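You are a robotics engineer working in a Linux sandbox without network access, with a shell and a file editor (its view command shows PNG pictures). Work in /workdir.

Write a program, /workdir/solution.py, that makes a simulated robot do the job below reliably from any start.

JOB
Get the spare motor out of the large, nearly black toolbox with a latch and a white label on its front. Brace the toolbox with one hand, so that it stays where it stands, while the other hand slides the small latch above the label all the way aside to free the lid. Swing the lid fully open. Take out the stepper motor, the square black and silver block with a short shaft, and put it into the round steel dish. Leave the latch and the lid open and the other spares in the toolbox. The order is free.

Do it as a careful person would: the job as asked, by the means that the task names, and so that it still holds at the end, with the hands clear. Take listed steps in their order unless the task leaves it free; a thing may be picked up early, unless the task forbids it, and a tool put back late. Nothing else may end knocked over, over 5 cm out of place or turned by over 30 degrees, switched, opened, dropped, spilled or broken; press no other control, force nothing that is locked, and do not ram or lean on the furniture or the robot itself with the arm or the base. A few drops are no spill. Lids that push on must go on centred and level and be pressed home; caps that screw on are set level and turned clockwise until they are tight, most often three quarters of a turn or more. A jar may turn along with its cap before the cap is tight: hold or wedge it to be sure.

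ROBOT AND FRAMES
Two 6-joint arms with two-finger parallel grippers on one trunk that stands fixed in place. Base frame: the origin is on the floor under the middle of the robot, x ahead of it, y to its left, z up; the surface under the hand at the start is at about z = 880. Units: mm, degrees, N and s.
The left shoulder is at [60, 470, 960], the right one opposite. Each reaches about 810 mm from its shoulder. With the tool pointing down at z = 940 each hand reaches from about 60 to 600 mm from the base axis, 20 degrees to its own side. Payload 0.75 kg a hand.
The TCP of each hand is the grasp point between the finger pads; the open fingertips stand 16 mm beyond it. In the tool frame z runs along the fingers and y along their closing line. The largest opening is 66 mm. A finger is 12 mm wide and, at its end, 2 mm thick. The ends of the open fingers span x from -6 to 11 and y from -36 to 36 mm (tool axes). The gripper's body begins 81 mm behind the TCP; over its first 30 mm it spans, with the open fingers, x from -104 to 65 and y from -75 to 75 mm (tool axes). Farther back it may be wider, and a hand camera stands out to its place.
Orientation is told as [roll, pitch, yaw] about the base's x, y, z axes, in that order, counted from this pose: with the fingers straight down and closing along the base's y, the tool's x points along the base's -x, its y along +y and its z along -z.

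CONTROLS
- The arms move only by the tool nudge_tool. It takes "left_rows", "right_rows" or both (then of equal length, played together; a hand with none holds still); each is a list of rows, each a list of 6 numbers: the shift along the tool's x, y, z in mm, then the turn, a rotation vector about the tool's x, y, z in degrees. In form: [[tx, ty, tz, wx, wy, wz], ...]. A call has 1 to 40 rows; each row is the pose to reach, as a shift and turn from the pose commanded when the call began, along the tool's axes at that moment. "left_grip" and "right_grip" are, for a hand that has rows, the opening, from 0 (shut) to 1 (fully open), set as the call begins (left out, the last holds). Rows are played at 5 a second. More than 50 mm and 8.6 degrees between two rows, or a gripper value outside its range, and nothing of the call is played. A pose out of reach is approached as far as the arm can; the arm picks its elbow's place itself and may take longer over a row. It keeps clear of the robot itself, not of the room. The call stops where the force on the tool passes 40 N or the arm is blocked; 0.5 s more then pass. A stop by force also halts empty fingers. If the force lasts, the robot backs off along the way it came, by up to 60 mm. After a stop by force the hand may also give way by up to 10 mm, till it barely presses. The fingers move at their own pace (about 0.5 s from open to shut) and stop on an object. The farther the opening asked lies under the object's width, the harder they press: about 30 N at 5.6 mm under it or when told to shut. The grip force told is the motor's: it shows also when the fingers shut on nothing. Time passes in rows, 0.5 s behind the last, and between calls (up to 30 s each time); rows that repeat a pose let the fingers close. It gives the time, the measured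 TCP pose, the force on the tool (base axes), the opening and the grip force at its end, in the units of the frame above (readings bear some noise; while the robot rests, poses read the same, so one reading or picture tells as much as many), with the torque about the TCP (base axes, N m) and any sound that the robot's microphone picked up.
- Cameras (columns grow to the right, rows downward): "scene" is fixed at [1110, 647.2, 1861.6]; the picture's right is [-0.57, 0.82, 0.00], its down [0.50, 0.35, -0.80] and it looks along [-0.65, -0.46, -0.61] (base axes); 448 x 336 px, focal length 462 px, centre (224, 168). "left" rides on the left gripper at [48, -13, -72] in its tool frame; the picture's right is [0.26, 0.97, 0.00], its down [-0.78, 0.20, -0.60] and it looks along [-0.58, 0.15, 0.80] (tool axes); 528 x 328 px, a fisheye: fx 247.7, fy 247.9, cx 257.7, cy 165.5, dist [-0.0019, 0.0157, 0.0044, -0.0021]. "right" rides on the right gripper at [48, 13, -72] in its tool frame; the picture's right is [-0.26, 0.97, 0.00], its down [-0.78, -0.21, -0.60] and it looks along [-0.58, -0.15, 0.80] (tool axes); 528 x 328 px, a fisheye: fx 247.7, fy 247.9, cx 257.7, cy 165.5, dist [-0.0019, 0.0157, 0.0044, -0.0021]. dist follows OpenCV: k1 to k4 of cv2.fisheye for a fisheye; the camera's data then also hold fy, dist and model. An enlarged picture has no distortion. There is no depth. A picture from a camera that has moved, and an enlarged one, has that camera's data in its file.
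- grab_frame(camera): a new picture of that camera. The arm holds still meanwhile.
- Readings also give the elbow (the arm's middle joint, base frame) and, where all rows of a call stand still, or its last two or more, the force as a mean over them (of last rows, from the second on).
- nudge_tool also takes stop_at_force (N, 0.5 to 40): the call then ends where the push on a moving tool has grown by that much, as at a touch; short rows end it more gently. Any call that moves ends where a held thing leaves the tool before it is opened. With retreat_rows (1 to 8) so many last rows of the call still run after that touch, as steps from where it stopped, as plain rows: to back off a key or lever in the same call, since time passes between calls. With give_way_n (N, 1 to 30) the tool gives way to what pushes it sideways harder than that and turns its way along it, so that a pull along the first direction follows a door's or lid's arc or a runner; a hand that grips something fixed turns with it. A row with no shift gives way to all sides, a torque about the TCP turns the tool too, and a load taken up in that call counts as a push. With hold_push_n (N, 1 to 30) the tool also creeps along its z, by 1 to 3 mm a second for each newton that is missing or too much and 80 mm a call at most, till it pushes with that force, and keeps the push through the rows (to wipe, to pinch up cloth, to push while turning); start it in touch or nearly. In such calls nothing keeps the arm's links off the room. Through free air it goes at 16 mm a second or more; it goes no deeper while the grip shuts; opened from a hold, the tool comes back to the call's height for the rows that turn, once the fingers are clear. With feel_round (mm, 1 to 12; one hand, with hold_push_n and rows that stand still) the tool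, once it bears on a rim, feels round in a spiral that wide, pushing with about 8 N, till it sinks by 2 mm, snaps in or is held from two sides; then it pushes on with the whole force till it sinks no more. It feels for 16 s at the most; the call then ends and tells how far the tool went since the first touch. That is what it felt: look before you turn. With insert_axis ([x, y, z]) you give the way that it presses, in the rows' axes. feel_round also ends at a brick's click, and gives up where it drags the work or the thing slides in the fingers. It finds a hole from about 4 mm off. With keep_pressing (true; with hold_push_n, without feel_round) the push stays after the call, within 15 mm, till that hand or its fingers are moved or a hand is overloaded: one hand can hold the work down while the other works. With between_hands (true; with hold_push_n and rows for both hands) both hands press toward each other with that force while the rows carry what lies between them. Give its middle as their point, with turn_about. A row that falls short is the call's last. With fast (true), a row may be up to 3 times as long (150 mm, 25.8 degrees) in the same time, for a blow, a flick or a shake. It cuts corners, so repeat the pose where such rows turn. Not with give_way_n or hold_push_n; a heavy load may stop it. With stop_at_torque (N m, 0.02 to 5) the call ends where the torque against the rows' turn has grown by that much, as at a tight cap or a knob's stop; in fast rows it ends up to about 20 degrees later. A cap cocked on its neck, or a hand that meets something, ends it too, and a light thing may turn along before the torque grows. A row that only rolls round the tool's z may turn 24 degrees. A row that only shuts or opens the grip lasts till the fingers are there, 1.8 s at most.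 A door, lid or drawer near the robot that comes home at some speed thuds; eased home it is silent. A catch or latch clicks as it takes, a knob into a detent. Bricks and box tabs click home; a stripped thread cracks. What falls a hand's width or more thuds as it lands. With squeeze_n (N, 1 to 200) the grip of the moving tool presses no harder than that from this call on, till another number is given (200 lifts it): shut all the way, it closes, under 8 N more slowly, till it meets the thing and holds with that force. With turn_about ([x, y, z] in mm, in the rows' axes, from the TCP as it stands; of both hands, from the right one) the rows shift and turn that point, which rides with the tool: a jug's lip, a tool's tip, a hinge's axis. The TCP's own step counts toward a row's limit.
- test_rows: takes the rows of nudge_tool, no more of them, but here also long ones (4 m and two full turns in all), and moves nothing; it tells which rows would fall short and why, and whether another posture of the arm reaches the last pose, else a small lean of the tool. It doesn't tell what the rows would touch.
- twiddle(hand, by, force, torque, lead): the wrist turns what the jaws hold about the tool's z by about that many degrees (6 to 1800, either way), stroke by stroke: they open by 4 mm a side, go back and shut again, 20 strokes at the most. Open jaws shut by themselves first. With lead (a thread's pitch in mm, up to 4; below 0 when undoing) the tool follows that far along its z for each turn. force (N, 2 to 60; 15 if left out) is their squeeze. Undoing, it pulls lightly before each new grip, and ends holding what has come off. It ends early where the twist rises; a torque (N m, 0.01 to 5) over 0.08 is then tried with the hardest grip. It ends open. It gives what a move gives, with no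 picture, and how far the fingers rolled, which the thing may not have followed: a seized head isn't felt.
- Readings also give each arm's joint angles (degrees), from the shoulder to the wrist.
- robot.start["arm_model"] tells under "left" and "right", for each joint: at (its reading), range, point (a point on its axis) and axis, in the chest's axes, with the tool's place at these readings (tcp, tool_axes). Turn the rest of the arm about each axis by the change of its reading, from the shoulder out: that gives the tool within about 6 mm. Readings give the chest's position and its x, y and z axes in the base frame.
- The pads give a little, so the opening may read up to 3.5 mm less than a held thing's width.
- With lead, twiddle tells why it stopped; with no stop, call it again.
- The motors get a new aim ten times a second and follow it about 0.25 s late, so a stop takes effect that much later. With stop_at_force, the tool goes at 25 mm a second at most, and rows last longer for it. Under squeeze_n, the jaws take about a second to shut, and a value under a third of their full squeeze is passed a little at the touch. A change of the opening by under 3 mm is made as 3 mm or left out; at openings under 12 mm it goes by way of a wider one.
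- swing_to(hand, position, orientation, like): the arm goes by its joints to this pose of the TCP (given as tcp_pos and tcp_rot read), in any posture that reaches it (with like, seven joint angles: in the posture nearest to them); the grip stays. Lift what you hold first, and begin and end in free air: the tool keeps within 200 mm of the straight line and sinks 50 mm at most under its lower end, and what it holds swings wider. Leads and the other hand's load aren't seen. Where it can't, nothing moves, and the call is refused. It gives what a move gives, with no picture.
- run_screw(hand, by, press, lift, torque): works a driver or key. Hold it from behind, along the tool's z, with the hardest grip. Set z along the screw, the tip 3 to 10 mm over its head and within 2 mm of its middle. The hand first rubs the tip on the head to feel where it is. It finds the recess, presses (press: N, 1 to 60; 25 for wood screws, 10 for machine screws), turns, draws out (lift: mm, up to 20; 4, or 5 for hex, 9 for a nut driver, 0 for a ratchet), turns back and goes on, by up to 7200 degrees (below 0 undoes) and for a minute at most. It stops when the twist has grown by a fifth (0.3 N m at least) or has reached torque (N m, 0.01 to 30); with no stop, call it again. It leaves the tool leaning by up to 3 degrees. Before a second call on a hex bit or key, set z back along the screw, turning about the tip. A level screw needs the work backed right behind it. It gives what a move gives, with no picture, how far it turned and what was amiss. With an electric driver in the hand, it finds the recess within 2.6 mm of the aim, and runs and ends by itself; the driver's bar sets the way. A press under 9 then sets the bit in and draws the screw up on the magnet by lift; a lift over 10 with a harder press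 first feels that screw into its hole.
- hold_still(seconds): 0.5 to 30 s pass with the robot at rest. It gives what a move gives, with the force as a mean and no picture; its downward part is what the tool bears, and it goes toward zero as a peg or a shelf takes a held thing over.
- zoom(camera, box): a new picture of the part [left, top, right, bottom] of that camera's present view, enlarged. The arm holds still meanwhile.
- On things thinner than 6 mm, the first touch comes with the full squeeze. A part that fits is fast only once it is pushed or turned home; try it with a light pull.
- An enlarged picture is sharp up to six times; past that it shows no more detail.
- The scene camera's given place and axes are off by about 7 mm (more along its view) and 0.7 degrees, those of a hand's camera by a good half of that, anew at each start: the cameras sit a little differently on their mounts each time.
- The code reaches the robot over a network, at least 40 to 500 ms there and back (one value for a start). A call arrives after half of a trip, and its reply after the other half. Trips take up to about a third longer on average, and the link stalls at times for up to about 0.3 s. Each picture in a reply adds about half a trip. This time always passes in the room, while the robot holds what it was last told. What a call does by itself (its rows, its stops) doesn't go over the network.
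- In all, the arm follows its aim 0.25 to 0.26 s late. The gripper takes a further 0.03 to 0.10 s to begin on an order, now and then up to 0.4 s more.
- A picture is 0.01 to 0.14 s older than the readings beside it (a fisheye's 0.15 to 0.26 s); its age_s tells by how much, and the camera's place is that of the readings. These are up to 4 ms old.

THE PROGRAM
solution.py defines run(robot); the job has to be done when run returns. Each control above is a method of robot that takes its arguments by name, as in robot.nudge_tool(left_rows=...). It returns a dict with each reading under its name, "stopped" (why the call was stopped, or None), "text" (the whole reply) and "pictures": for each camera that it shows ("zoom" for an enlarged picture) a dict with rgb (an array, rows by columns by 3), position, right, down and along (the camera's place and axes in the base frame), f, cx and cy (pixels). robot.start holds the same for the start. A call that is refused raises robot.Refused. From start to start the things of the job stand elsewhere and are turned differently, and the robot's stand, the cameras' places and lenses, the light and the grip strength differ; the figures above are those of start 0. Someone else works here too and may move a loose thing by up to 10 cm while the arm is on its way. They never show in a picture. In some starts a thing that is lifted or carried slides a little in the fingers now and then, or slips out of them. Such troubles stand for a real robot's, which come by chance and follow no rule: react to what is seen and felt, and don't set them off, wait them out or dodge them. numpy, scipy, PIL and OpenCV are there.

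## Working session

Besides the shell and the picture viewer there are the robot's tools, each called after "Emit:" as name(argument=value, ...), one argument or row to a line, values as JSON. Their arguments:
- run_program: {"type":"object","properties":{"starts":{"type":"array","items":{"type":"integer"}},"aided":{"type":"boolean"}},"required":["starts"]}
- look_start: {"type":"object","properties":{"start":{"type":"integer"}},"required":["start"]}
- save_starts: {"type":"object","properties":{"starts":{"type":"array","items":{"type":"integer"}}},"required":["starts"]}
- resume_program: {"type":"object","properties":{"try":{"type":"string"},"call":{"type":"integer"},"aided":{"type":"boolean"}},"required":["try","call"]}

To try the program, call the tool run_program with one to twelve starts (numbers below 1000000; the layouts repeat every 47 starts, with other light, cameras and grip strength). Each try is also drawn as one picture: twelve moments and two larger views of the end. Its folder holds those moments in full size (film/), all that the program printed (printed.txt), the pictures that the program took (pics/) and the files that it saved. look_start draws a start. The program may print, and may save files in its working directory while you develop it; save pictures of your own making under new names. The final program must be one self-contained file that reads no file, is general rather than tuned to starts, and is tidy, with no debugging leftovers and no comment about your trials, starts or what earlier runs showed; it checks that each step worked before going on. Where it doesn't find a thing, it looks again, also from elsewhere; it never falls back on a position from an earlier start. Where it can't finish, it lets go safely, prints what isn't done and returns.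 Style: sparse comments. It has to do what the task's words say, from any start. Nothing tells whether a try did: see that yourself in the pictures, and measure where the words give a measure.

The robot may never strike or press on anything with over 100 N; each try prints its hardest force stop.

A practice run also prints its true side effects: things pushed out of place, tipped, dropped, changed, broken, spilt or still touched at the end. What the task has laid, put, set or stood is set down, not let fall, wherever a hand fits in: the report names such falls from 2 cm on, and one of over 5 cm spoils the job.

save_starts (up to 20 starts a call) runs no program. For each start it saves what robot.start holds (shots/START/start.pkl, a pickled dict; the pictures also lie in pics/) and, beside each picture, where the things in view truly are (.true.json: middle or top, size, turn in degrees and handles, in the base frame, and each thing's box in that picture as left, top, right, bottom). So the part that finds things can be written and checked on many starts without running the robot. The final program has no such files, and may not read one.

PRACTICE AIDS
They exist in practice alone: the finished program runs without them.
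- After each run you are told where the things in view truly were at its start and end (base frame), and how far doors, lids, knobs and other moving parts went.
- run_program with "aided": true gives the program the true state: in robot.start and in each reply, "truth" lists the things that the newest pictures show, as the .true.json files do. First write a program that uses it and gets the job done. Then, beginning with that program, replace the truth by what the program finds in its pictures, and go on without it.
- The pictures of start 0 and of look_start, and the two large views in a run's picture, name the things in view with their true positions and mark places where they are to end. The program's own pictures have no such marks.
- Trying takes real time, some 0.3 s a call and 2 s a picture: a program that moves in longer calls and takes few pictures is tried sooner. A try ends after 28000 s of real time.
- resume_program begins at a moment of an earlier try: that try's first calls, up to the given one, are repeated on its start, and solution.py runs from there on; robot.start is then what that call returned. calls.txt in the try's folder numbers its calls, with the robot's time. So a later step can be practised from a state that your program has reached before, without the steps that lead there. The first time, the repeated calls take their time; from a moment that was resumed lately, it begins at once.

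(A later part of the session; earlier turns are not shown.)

```bash
cd /workdir; cat src/e_things.py; cat kept.py sk.py t61.py
```

```text
# ---------------------------------------------------------------- the toolbox (x along it, front toward -y)

BODY = ((-115, -63, 0), (115, 67, 88))
LID = ((-115, -63, 88), (115, 67, 105))
LID_OUTLINE = ((-115, -63, 88), (115, 67, 98))
WALLS = (((-115, -63, 0), (-112, 67, 88)), ((112, -63, 0), (115, 67, 88)), ((-115, -63, 0), (115, -60, 88)),
         ((-115, 64, 0), (115, 67, 88)), ((-7, -63, 0), (-3, 67, 66)))
FLOOR = 3.0
FITTINGS = ((-86, -78, 73), (37, -63, 96))
HINGE = np.array([0, 69.6, 88])
LABEL = np.array([[-35, -63.2, 53.6], [35, -63.2, 53.6], [35, -63.2, 33.6], [-35, -63.2, 33.6]])
RIDGE_HALF, LATCH_TRAVEL, LID_OPEN = 2.2, 26.0, 96.0
BENCH = grid(np.arange(180, 760, 12), np.arange(-450, 560, 12), [TABLE])
BACKDROP = [block(pose(), low, (1200, y, z)) for low, y, z in  # the printer's open door, the printer, low clutter
            (((650, -900, TABLE), -285, 1260), ((780, -900, TABLE), 100, 1300), ((715, -900, TABLE), 700, 945))]
REVERSED = flat_pose(0, 4, 180, 0)


def near(T, reach, step=12):
    offsets = grid(np.arange(-reach, reach + 1, step), np.arange(-reach, reach + 1, step), [0])
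    return (*T[:2, 3], TABLE) + offsets[np.linalg.norm(offsets, axis=1) <= reach + step / 2]


def lid_pose(angle):
    return placed(turn(-angle * X), HINGE, HINGE)


def box_edges(lid, spacing):
    return np.r_[cuboid_edges(*BODY, spacing), moved(lid_pose(lid), cuboid_edges(*LID_OUTLINE, spacing))]


def box_corners(lid):
    return np.r_[corners(*BODY), apply(lid_pose(lid), corners(*LID))]


def silhouette(view, box, lid):
    edges = box_edges(lid, 9)
    solids = [block(np.eye(4), *BODY), block(lid_pose(lid), *LID_OUTLINE)]
    return edges[~blocked(apply(inv(box), view.camera[:3, 3]), edges[:, 0] + 1.5 * edges[:, 2], solids)]


def search_box(view, lid, places, yaws):
    """The likeliest poses of a dark shape like the toolbox, best first."""
    tone = view.against_wood[0]
    unlike = np.maximum(view.woody, ramp(tone, -0.3, 0))
    edges = box_edges(lid, 55) if lid else cuboid_edges(BODY[0], LID_OUTLINE[1], 45)
    core = grid(np.linspace(-90, 90, 5), (-38, 0, 42), (30, 70))
    places = places[view.at(unlike, places + 50 * Z, 0) < 0.8]
    found = []
    for yaw in yaws * bool(len(places)):
        R = turn(yaw * Z)
        inside, outside, middle = (view.at(unlike, places[:, None] + points @ R.T, unseen) for points, unseen in
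                                   ((edges[:, 0] - 11 * edges[:, 2], 0.1), (edges[:, 0] + 13 * edges[:, 2], 0), (core, 0.2)))
        score = (outside * (1 - inside)).mean(1) - 0.8 * inside.mean(1) - 0.5 * middle.mean(1)
        found += [(score[k], flat_pose(*places[k, :2], yaw)) for k in np.argsort(-score)[:3]]
    best = []
    for _, box in sorted(found, key=lambda item: -item[0]):
        if all(gap(box, other)[0] > 40 or abs(wrap(yaw_of(box) - yaw_of(other), 180)) > 25 for other in best):
            best.append(box)
    return best[:3]


def fit_box(view, box, lid):
    """Fit the toolbox's outline. Gives the share of the outline that is seen and fits, and the pose."""
    middle = pose(p=(0, 0, 60))
    start, x, scale = box @ middle, np.zeros(6), view.scale(box[:3, 3])
    for reaches in ((28, 20), (14, 9), (6, 4)):
        edges = moved(inv(middle), silhouette(view, nudged(start, x) @ inv(middle), lid))
        x, shown, good = fit_edges(view, lambda x: moved(nudged(start, x), edges), x, [40, 40, 20, 1.2, 1.2, 10],
                                   scale * np.array(reaches), 0.18, max(1.5, 3 * scale), "glow")
    return share(shown, good), nudged(start, x) @ inv(middle)


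def box_evidence(view, box, lid):
    """How much of the outline lies on a step from dark to bright, less what has wood on its inside."""
    edges = moved(box, silhouette(view, box, lid))
    good = on_steps(view, edges, 0.18, max(1.5, 3 * view.scale(box[:3, 3])), "glow")[1]
    return good.sum() - 2 * view.at(view.woody, edges[:, 0] - 7 * edges[:, 2], 0).sum()


def fit_body(view, box, lid, pivot):
    """Fit the outline of the open toolbox's body, given the true height of a point in it."""
    start, x, scale = pose(box[:3, :3], pivot), np.zeros(6), view.scale(pivot)
    solids, edges = [block(box, *BODY), block(box @ lid_pose(lid), *LID)], moved(box, cuboid_edges(*BODY, 4))
    clear = [~blocked(view.camera[:3, 3], edges[:, 0] + d * edges[:, 2], solids) for d in (1.5, 7)]
    edges = moved(inv(start), edges[clear[0] & clear[1]])
    x, shown, good = fit_edges(view, lambda x: moved(nudged(start, x), edges), x, [12, 12, 0.05, 0.12, 0.12, 4],
                               scale * np.array([13, 9, 5, 3, 2]), 0.18, max(1.5, 1.5 * scale), "glow")
    return good.sum() / (shown.sum() + 8), nudged(start, x) @ inv(start) @ box


def find_box(view, lid, places, yaws):
    fits = [fit_box(view, box, lid) for box in search_box(view, lid, places, list(yaws))]
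    return max(fits, key=lambda fit: fit[0], default=(0.0, None))


def levelled(view, seen):
    """A thing's pose on the table, with the camera turned so that the thing stands level."""
    seen = placed(turn(np.degrees(np.cross(seen[:3, 2], Z))), view.camera[:3, 3], view.camera[:3, 3]) @ seen
    return flat_pose(*seen[:2, 3], yaw_of(seen))


def label_evidence(view, box):
    """Above zero where the label is seen in its place, below where it should be and is not."""
    middle = apply(box, LABEL.mean(0))
    on, beside = (view.at(view.tone, apply(box, grid(xs, [-63], (40, 44, 48))), np.nan)
                  for xs in (np.arange(-24, 25, 8), (-85, -70, -55, 55, 70, 85)))
    if unit(view.camera[:3, 3] - middle) @ -box[:3, 1] < 0.25 or np.isnan(on).mean() > 0.3 or np.isnan(beside).mean() > 0.6:
        return 0.0
    return np.nanpercentile(on, 70) - np.nanmedian(beside) - 0.55


def find_label(view, box):
    """The toolbox's pose as its label shows it, or None."""
    want = view.project(apply(box, LABEL))
    area = cv2.contourArea(want.astype(np.float32))
    low, high = np.percentile(view.tone, [10, 99.5])
    quads = []
    for level in (0.3, 0.45, 0.6, 0.75, 0.88):
        bright = ((view.tone > low + level * (high - low)) & (view.hidden == 0)).astype(np.uint8)
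        for contour in cv2.findContours(bright, cv2.RETR_LIST, cv2.CHAIN_APPROX_SIMPLE)[0]:
            hull = cv2.convexHull(contour)
            if len(hull) >= 4 and 0.4 * area < cv2.contourArea(contour) < 2.5 * area:
                quad = cv2.approxPolyN(hull, 4).reshape(-1, 2).astype(float)
                quads += [np.roll(q, k, 0) for q in (quad, quad[::-1]) for k in range(4) if len(q) == 4]
    quads.sort(key=lambda q: np.abs(q - q.mean(0) - want + want.mean(0)).mean())
    middle = LABEL.mean(0)
    label, shape = box @ pose(p=middle), LABEL - middle
    edges = outline(shape, (24, 12, 24, 12))
    starts = [least_squares(lambda x: np.r_[(view.project(apply(nudged(label, x), shape)) - quad).ravel(), x[3:] / 3], np.zeros(6)).x
              for quad in quads[:4]]
    for x, reaches in [(x, (6, 3, 2)) for x in starts] + [(np.zeros(6), (24, 12, 6, 3, 2))]:
        x, shown, good = fit_edges(view, lambda x: moved(nudged(label, x), edges), x, [200, 200, 200, 8, 8, 8], reaches, 0.25)
        if good.sum() > 0.88 * shown.sum() and min(side.sum() for side in np.split(good, (24, 36, 60))) >= 3:
            return nudged(label, x) @ pose(p=-middle)
    return None


def latch_scores(view, box, offsets):
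    def at(image, points):
        return view.at(image, apply(box, offsets[:, None, None] * X + points), np.nan)

    score = 0
    for x, y, low, high in ((-11, -73.5, 74, 94), (11, -73.5, 74, 94), (-11, -69.5, 78, 91), (-2.2, -73.5, 76, 90), (-2.2, -78.5, 76, 90),
                            (2.2, -78.5, 76, 90)):
        line = grid([x], [y], np.arange(low, high))
        aside = 1.5 * X / np.linalg.norm(np.diff(view.project(apply(box, [line[0], line[0] + X])), axis=0))
        score += np.minimum(np.abs(np.nan_to_num(at(view.tone, line + aside) - at(view.tone, line - aside)).mean(1)), 0.2)
    for z in (73, 94.5):
        line = grid(np.arange(-10, 11), [-73.5], [z])
        score += np.minimum(np.abs(np.nan_to_num(at(view.tone, line + 1.5 * Z) - at(view.tone, line - 1.5 * Z))), 0.25).mean(1)
    face = at(view.tone / 2 - 2 * view.warmth, np.r_[grid(np.arange(-10, 11), [-73.5], np.arange(75, 96, 2)), grid([-11], [-72, -71], np.arange(75, 95))])
    return score + np.nan_to_num(np.clip(face - np.nanmedian(face), -0.3, 0.3)).mean(1)


def latch_offset(view, box):
    """How far the latch stands aside, from the edges of its paler, bluer plate and of its thumb ridge."""
    offsets = np.arange(-2, LATCH_TRAVEL + 3, 0.25)
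    return offsets[latch_scores(view, box, offsets).argmax()]


# ---------------------------------------------------------------- the dish

DISH_RADIUS, DISH_HEIGHT, DISH_FLOOR = 75.0, 42.0, 11.0


def search_rim(view, place):
    """The place near this one where the dish's rim meets the most contrast."""
    spots, rim = np.concatenate([near(pose(p=place), 30, 3) + dz * Z for dz in (-11, 0, 11)]), circle(DISH_RADIUS, DISH_HEIGHT, 48)
    aside = max(2.5, 1.5 / view.scale(place)) * rim[:, 2]
    tone, warmth = (view.at(image, spots[:, None] + rim[:, 0] + aside, np.nan) - view.at(image, spots[:, None] + rim[:, 0] - aside, np.nan)
                    for image in (view.tone, view.warmth))
    return spots[np.nan_to_num(np.clip(np.abs(tone) + 2 * warmth, 0, 0.4), nan=0.15).mean(1).argmax()]


def find_dish(view, places):
    """A grey round thing with the dish's rim. Gives the share of the rim that fits, and the dish's place."""
    tone, warmth = view.against_wood
    steel = ramp(-warmth, 0.06, 0.22) * ramp(tone, -1.0, -0.6)
    inside = np.concatenate([circle(r, DISH_HEIGHT, n)[:, 0] for r, n in ((20, 6), (42, 12), (62, 18))])
    around = circle(DISH_RADIUS + 17, DISH_HEIGHT, 24)[:, 0]
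    score = view.at(steel, places[:, None] + inside, 0.3).mean(1) - view.at(steel, places[:, None] + around, 0.2).mean(1)
    rim, fits = circle(DISH_RADIUS - 0.5, DISH_HEIGHT, 72), [(0.0, None)]
    for _ in range(4):
        place = places[score.argmax()]
        if score.max() < 0.22:
            break
        score[np.linalg.norm(places - place, axis=1) < 45] = 0
        scale = view.scale(place)
        for start, reaches in ((pose(p=place), (14, 8, 4, 2)), (pose(p=search_rim(view, place)), (6, 4, 2))):
            x, shown, good = fit_edges(view, lambda x: moved(nudged(start, x), rim), np.zeros(6), [40, 40, 6, 1, 1, 0.1],
                                       scale * np.array(reaches), 0.08, max(1.5, 2.5 * scale), "relief")
            fits.append((share(shown, good), nudged(start, x)))
    return max(fits, key=lambda fit: fit[0])
import pickle,cv2,numpy as np,glob,re
exec(open('/workdir/solution.py').read())
DEBUG=False
def kept(folder):
    K=pickle.load(open(folder+'/kept.pkl','rb'))
    for k in K:
        k['pic']['rgb']=cv2.imdecode(k['pic']['rgb'],1);k['view']=View(k['pic'],k['camera']);k['view'].hidden=cv2.imdecode(k['hidden'],0)
        k['T']={t['name']:t for t in k['truth'] or []};k['folder']=folder
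    return K
def bright(im,top=None,g=.6):
    im=np.asarray(im,np.float32);return np.ascontiguousarray((np.clip(im/(top or 255),0,1)**g*255).astype(np.uint8))
def draw(im,view,pts,col=(255,0,0),s=1,r=1):
    for u in view.project(np.reshape(pts,(-1,3))):
        if np.abs(u).max()<5000: cv2.circle(im,tuple(((u+.5)*s*16-8).round().astype(int)),r*16,col,-1,cv2.LINE_AA,4)
    return im
from mont import mont
import sys
exec(open('kept.py').read())
# usage: sk.py run:idx,idx ...   (no idx: list)
ims=[]
for a in sys.argv[1:]:
    f,_,ii=a.partition(':');K=kept('runs/'+f)
    if not ii:
        print(f,' '.join('%d:%s/%s'%(i,k['stage'][:4],k['hand'][0]) for i,k in enumerate(K[:90])));continue
    for i in map(int,ii.split(',')):
        k=K[i];v=k['view'];im=bright(v.rgb,g=.7);im[v.hidden>0]=im[v.hidden>0]*.75
        s=min(420/im.shape[1],300/im.shape[0]);im=cv2.resize(im,None,fx=s,fy=s,interpolation=cv2.INTER_AREA)
        cv2.putText(im,'%s %d %s'%(f[9:],i,k['hand'][0]),(3,14),0,.5,(255,255,0),1);ims.append(im)
if ims: mont(ims,3,'v/a.png')
from kept import *
import sys
for f in sys.argv[1:]:
    K=kept('runs/'+f);print(f)
    for i,k in enumerate(K):
        m=k['T'].get('stepper motor')
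        if k['stage'] in('seek','pick','put') and m:
            print(' ',i,k['stage'],k['hand'],m['centre'],m['yaw'],m.get('size'), 'tool',k['tool'][:3,3].round(1), 'read',k['reading'][:3,3].round(1))
```

```bash
cd /workdir; cat runs/047_start495/out.txt | tail -80; ls runs/047_start495; ls -la runs/047_start495/*.pkl
```

```text
  outline 0.73
  anchor right [-2.9 16.2 -7.8] [-2.4  0.6  0.4] 10 3
  motor 0.52 0 [-14.9 -32.5  39.5] 0
plan to get a view 2.2
  motor 0.41 90 [-107.9  114.9   18.9] 0
plan to get a view 1.2
  motor 0.41 90 [127.  -87.6  17.9] 0
plan to get a view 2.7
  motor 0.31 0 [-96.6  93.1  35.2] 4
plan to get a view 2.3
  motor 0.41 90 [-121.2   96.2   18. ] 1
plan to get a view 1.7
  motor 0.34 90 [-153.8   53.1   17.9] 3
plan to get a view 1.1
  motor 0.6 90 [-98.  -55.4  20.8] 0
Setback: did not find the motor
== survey
  sight right [0.85, 0.62, 0.38, 0.54, 0.72, 0.79] [133, 66, -6, 7, 40, 59] ([432.0, -58.0, 883.0], 11)
  sight left [0.78, 0.7, 0.63, 0.7, 0.73, 0.7] [108, 47, 28, 48, 82, 69] ([418.0, -94.0, 888.0], 11)
  label 0.6 2 lid 96.0
  dish right 0.67 [325. 151. 885.]
  dish left 0.78 [318. 115. 880.]
SURVEY box [431. -73.] 11 dish [322. 133.] lid 96.0
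== seek
plan to get a view 3.3
  outline 0.84
  anchor right [-6.1  3.9 -3.4] [-2.8  0.4  1.1] 8 3
  motor 0.4 0 [-23.   37.6  14.4] -24
plan to get a view 2.1
  outline 0.78
  anchor right [-0.5  1.2 -1. ] [-0.8  0.5 -0.6] 11 4
  motor 0.49 0 [-17.1  35.5  27.5] -1
plan to get a view 2.3
  motor 0.43 0 [-85.3 -89.6  36.2] -10
plan to get a view 2.8
  motor 0.43 90 [148.9  64.2  18.2] 0
plan to get a view 2.6
  motor 0.34 0 [-55.  109.3  45.5] -8
plan to get a view 2.1
  motor 0.43 90 [-235.   185.2   26.5] -10
plan to get a view 2.0
  motor 0.43 90 [-263.2 -126.5   12.2] -13
plan to get a view 2.3
  motor 0.58 0 [  21.1 -118.9   35.6] -10
Setback: did not find the motor
== survey
  sight right [0.85, 0.7, 0.54, 0.58, 0.65, 0.88] [116, 72, 77, 33, 43, 91] ([446.0, -56.0, 872.0], 12)
  sight left [0.86, 0.6, 0.55, 0.53, 0.55, 0.62] [77, 49, 30, 28, 46, 54] ([421.0, -101.0, 904.0], 9)
  label 1.0 2 lid 96.0
  dish right 0.33 [135. 507. 869.]
  dish left 0.81 [323. 110. 898.]
SURVEY box [434. -79.] 10 dish [323. 110.] lid 96.0
== seek
plan to get a view 2.9
  outline 0.75
  anchor right [-2.2 -7.2 -0.3] [-1.3 -0.3 -0.5] 8 1
  motor 0.37 0 [-101.9   52.2   37.4] -10
plan to get a view 4.2
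  outline 0.75
  anchor right [-3.5  8.8 -4.5] [-1.8  0.4  0.1] 7 3
  motor 0.43 0 [-16.1  13.6  50.5] 0
plan to get a view 2.2
  motor 0.43 90 [-126.8   89.4   18.9] -1
plan to get a view 1.9
  motor 0.45 90 [159.8  79.6  18.6] 0
plan to get a view 2.1
  dish 0.9 [5. 9. 4.]
  motor 0.35 0 [-101.5   95.4   35.1] 3
plan to get a view 2.2
  motor 0.46 90 [-207.   154.9   18.2] 2
plan to get a view 2.2
  motor 0.41 90 [-234.6   26.1   18. ] -11
plan to get a view 2.2
  motor 0.65 0 [  24.  -116.8   35.7] -10
plan to take the motor 6.6
== pick
pick right 22.0 (64, 60, 180) 24.5
  motor 0.37 0 [  49.  -102.2   36.1] -12
Setback: the motor is not where it was
Not done: the motor is not in the dish
calls.txt
film
film.png
kept.pkl
log.pkl
out.txt
pics
printed.txt
solution.py
-rw-r--r-- 1 agent agent 67361281 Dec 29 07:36 runs/047_start495/kept.pkl
-rw-r--r-- 1 agent agent    77433 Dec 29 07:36 runs/047_start495/log.pkl
```

```bash
cd /workdir; python3 sk.py 047_start495; python3 t61.py 047_start495 | head -40; head -120 runs/047_start495/out.txt | tail -70
```

```text
047_start495 0:surv/r 1:surv/r 2:surv/l 3:surv/r 4:surv/l 5:surv/r 6:surv/l 7:surv/r 8:surv/l 9:latc/r 10:latc/l 11:latc/r 12:latc/r 13:latc/r 14:lid/r 15:lid/r 16:lid/r 17:surv/r 18:surv/l 19:surv/r 20:surv/l 21:surv/r 22:surv/l 23:seek/r 24:seek/r 25:pick/r 26:pick/r 27:pick/r 28:pick/r 29:surv/r 30:surv/l 31:surv/r 32:surv/l 33:surv/r 34:surv/l 35:seek/r 36:seek/r 37:seek/r 38:seek/r 39:seek/r 40:seek/r 41:seek/r 42:seek/r 43:pick/l 44:surv/r 45:surv/l 46:surv/r 47:surv/l 48:surv/r 49:surv/l 50:seek/r 51:seek/r 52:seek/r 53:seek/r 54:seek/r 55:seek/r 56:seek/r 57:pick/r 58:pick/r 59:pick/r 60:pick/r 61:surv/r 62:surv/l 63:surv/r 64:surv/l 65:surv/r 66:surv/l 67:seek/r 68:seek/r 69:seek/r 70:seek/r 71:seek/r 72:seek/r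 73:seek/l 74:seek/l 75:seek/r 76:seek/r 77:pick/r 78:pick/r 79:pick/r 80:surv/r 81:surv/l 82:surv/r 83:surv/l 84:surv/r 85:surv/l 86:seek/r 87:seek/r 88:seek/r 89:seek/r
047_start495
  23 seek right [363.0, -117.0, 912.0] 17.0 [35.0, 35.0, 58.0] tool [ 352.7 -106.  1107.1] read [ 352.7 -106.  1107.1]
  24 seek right [363.0, -117.0, 912.0] 17.0 [35.0, 35.0, 58.0] tool [ 348.  -100.  1107.5] read [ 352.8 -106.  1107. ]
  25 pick right [363.0, -117.0, 912.0] 17.0 [35.0, 35.0, 58.0] tool [ 356.2 -113.8 1061.2] read [ 361.2 -119.1 1060.6]
  26 pick right [363.0, -117.0, 912.0] 17.0 [35.0, 35.0, 58.0] tool [ 359.2 -114.9 1059.9] read [ 361.3 -119.1 1060.6]
  27 pick right [363.0, -117.0, 912.0] 17.0 [35.0, 35.0, 58.0] tool [ 343.7 -113.7 1004.1] read [ 345.  -117.6 1006.3]
  28 pick right [363.0, -117.0, 912.0] 17.0 [35.0, 35.0, 58.0] tool [ 350.1 -112.5  968.5] read [ 352.1 -115.4  970.2]
  35 seek right [375.0, -60.0, 900.0] -13.0 [35.0, 35.0, 58.0] tool [ 348.9 -103.6 1109.1] read [ 348.9 -103.6 1109.1]
  36 seek right [375.0, -60.0, 900.0] -13.0 [35.0, 35.0, 58.0] tool [ 342.4  -98.4 1108. ] read [ 348.9 -103.5 1109. ]
  37 seek right [375.0, -60.0, 900.0] -13.0 [35.0, 35.0, 58.0] tool [ 458.4  -85.8 1111.7] read [ 465.   -91.2 1113.1]
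  38 seek right [375.0, -60.0, 900.0] -13.0 [35.0, 35.0, 58.0] tool [ 458.   -84.8 1108.4] read [ 465.1  -91.1 1113.2]
  39 seek right [375.0, -60.0, 900.0] -13.0 [35.0, 35.0, 58.0] tool [ 293.5 -142.9 1109.3] read [ 300.4 -149.  1112.7]
  40 seek right [375.0, -60.0, 900.0] -13.0 [35.0, 35.0, 58.0] tool [ 452.4 -118.2 1090.2] read [ 459.4 -124.2 1094.5]
  41 seek right [375.0, -60.0, 900.0] -13.0 [35.0, 35.0, 58.0] tool [ 439.9  -99.2 1094.2] read [ 446.9 -105.3 1098.7]
  42 seek right [375.0, -60.0, 900.0] -13.0 [35.0, 35.0, 58.0] tool [ 248.  -104.2 1095.1] read [ 255.1 -109.9 1098.9]
  50 seek right [375.0, -60.0, 900.0] -13.0 [35.0, 35.0, 58.0] tool [ 349.4 -101.7 1109.7] read [ 349.4 -101.7 1109.7]
  51 seek right [375.0, -60.0, 900.0] -13.0 [35.0, 35.0, 58.0] tool [ 344.9 -101.7 1105.8] read [ 349.4 -101.7 1109.6]
  52 seek right [375.0, -60.0, 900.0] -13.0 [35.0, 35.0, 58.0] tool [ 456.5  -88.2 1114.7] read [ 461.1  -89.1 1118.9]
  53 seek right [375.0, -60.0, 900.0] -13.0 [35.0, 35.0, 58.0] tool [ 454.1  -82.8 1113.9] read [ 461.2  -89.1 1118.9]
  54 seek right [375.0, -60.0, 900.0] -13.0 [35.0, 35.0, 58.0] tool [ 293.6 -141.8 1107.7] read [ 300.7 -148.1 1111.6]
  55 seek right [375.0, -60.0, 900.0] -13.0 [35.0, 35.0, 58.0] tool [ 454.2 -117.5 1090.7] read [ 461.3 -123.5 1095.2]
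  56 seek right [375.0, -60.0, 900.0] -13.0 [35.0, 35.0, 58.0] tool [ 439.1 -100.3 1093.4] read [ 446.2 -106.3 1098.2]
  57 pick right [375.0, -60.0, 900.0] -13.0 [35.0, 35.0, 58.0] tool [ 398.3 -136.9 1060.1] read [ 405.5 -142.5 1064.3]
  58 pick right [375.0, -60.0, 900.0] -13.0 [35.0, 35.0, 58.0] tool [ 395.3 -137.1 1061.8] read [ 405.6 -142.4 1064.3]
  59 pick right [375.0, -60.0, 900.0] -13.0 [35.0, 35.0, 58.0] tool [ 386.7 -117.3  998.5] read [ 396.3 -121.8 1005.7]
  60 pick right [375.0, -60.0, 900.0] -13.0 [35.0, 35.0, 58.0] tool [376.5 -88.1 960.5] read [386.1 -91.8 966. ]
  67 seek right [375.0, -60.0, 901.0] -13.0 [35.0, 35.0, 58.0] tool [ 350.2 -114.7 1103.3] read [ 350.2 -114.7 1103.3]
  68 seek right [375.0, -60.0, 901.0] -13.0 [35.0, 35.0, 58.0] tool [ 346.6 -122.3 1100.9] read [ 350.2 -114.7 1103.1]
  69 seek right [375.0, -60.0, 901.0] -13.0 [35.0, 35.0, 58.0] tool [ 460.1  -96.4 1111.1] read [ 464.   -90.2 1113.8]
  70 seek right [375.0, -60.0, 901.0] -13.0 [35.0, 35.0, 58.0] tool [ 459.3  -93.6 1108.8] read [ 463.9  -90.2 1113.8]
  71 seek right [375.0, -60.0, 901.0] -13.0 [35.0, 35.0, 58.0] tool [ 344.5 -186.9 1094. ] read [ 348.3 -182.  1097.4]
  72 seek right [375.0, -60.0, 901.0] -13.0 [35.0, 35.0, 58.0] tool [ 464.9 -127.3 1091.4] read [ 469.3 -123.6 1095.9]
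  76 seek right [375.0, -60.0, 901.0] -13.0 [35.0, 35.0, 58.0] tool [ 370.9 -207.5 1088.2] read [ 374.5 -202.8 1091.3]
  77 pick right [375.0, -60.0, 901.0] -13.0 [35.0, 35.0, 58.0] tool [ 334.6 -118.3 1063.1] read [ 339.2 -112.9 1067.5]
  78 pick right [375.0, -60.0, 901.0] -13.0 [35.0, 35.0, 58.0] tool [ 336.9 -121.7 1070.8] read [ 339.2 -112.9 1067.6]
  79 pick right [375.0, -60.0, 901.0] -13.0 [35.0, 35.0, 58.0] tool [ 348.  -132.  1006.8] read [ 350.8 -122.2 1003.5]
  86 seek right [375.0, -60.0, 901.0] -13.0 [35.0, 35.0, 58.0] tool [ 341.5 -138.  1116. ] read [ 341.5 -138.  1116. ]
  87 seek right [375.0, -60.0, 901.0] -13.0 [35.0, 35.0, 58.0] tool [ 341.8 -157.  1116.4] read [ 341.5 -138.  1116. ]
  88 seek right [375.0, -60.0, 901.0] -13.0 [35.0, 35.0, 58.0] tool [ 460.8  -96.5 1107.2] read [ 461.2  -78.9 1107. ]
  89 seek right [375.0, -60.0, 901.0] -13.0 [35.0, 35.0, 58.0] tool [ 458.6  -82.2 1101.2] read [ 461.2  -78.9 1106.9]
== latched
plan to the lid's lip 0.6
== lid
lid right (90, 20, 90) -60
  anchor right [-1.2 -1.3 -1.1] [-0.2  0.1  0.6] 18 2
  anchor right [ 1.3 -0.1  1.9] [-0.2 -0.   0.2] 17 2
  anchor right [1.3 3.2 1.2] [ 0.1 -0.3  0.1] 16 2
   lid end [-59.6 -44.   91.5]
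== survey
  sight right [0.77, 0.56, 0.54, 0.5, 0.6, 0.73] [99, 39, 19, 4, 28, 33] ([436.0, -58.0, 871.0], 12)
  sight left [0.93, 0.76, 0.71, 0.75, 0.75, 0.8] [139, 91, 83, 82, 84, 111] ([416.0, -100.0, 890.0], 10)
  label 0.6 2 lid 96.0
  dish right 0.63 [326. 164. 880.]
  dish left 0.77 [319. 110. 881.]
SURVEY box [433. -75.] 11 dish [323. 137.] lid 96.0
== seek
plan to get a view 2.3
  outline 0.71
  anchor right [-4.8  6.   0.5] [-3.3  0.7 -0.3] 8 3
  motor 0.98 0 [-84.7 -20.3  44.2] 6
  body 0.75 [-83.5 -21.5  39. ]
plan to take the motor 10.4
== pick
pick right 22.0 (11, 90, 180) 6.9
  outline 0.64
  anchor right [ 2.9 -1.  -1.4] [-0.2  1.2  1.2] 5 4
  motor 0.98 0 [-84.9 -21.7  40.6] 7
  shift [ 1.3  0.5 -1.6] -1.0
  motor 0.98 1 [-83.2 -21.1  38.5] 6
  shift [-0.3 -0.4  0.5] 0.3
  motor 0.96 1 [-82.1 -21.9  38.1] 6
  shift [-1.5  0.2  0.9] 0.2
  at grasp [-1.2 -0.4 -0. ]
  width 4.3
REPLY right stopped in row 6 (right hand): the held thing left the tool; the commanded pose is now the measured one None 0.0 [-3.7 -4.  -4.8]
Setback: stopped in row 6 (right hand): the held thing left the tool; the commanded pose is now the measured one
== survey
  sight right [0.77, 0.57, 0.53, 0.49, 0.66, 0.81] [99, 42, 15, 7, 32, 55] ([432.0, -61.0, 886.0], 11)
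  sight left [0.9, 0.73, 0.67, 0.71, 0.71, 0.74] [133, 89, 77, 77, 77, 101] ([416.0, -97.0, 888.0], 10)
  label 0.6 2 lid 96.0
  dish right 0.67 [325. 139. 899.]
  dish left 0.79 [319. 111. 879.]
SURVEY box [431. -74.] 10 dish [322. 125.] lid 96.0
== seek
plan to get a view 2.3
  outline 0.77
  anchor right [-6.6  5.1 -1. ] [-3.1  0.5  0.2] 8 3
  motor 0.35 0 [-23.3  38.3  12.9] -27
plan to get a view 1.8
  outline 0.8
  anchor right [-0.5  1.  -3.4] [-0.5  0.3 -0. ] 11 4
  motor 0.47 0 [-16.8  11.5  50.3] 0
plan to get a view 1.3
  motor 0.49 90 [-64.  -63.9  20.6] 1
plan to get a view 1.1
  motor 0.41 90 [130.6 -80.7  18. ] 0
plan to get a view 1.9
  motor 0.58 0 [-61.1  17.2  39.2] -23
plan to get a view 1.1
  motor 0.62 0 [-101.9  160.    46.9] -28
plan to take the motor 15.5
== pick
pick left 15.0 (-79, 80, 180) 20.0
  motor 0.25 0 [-94.  118.8  36. ] -10
Setback: the motor is not where it was
== survey
  sight right [0.78, 0.54, 0.61, 0.49, 0.64, 0.8] [100, 38, 34, 2, 30, 45] ([431.0, -59.0, 885.0], 11)
  sight left [0.9, 0.73, 0.68, 0.71, 0.71, 0.76] [133, 87, 78, 78, 79, 103] ([416.0, -97.0, 889.0], 10)
  label 0.6 2 lid 96.0
  dish right 0.62 [325. 139. 900.]Exception ignored on flushing sys.stdout:
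BrokenPipeError: [Errno 32] Broken pipe
```

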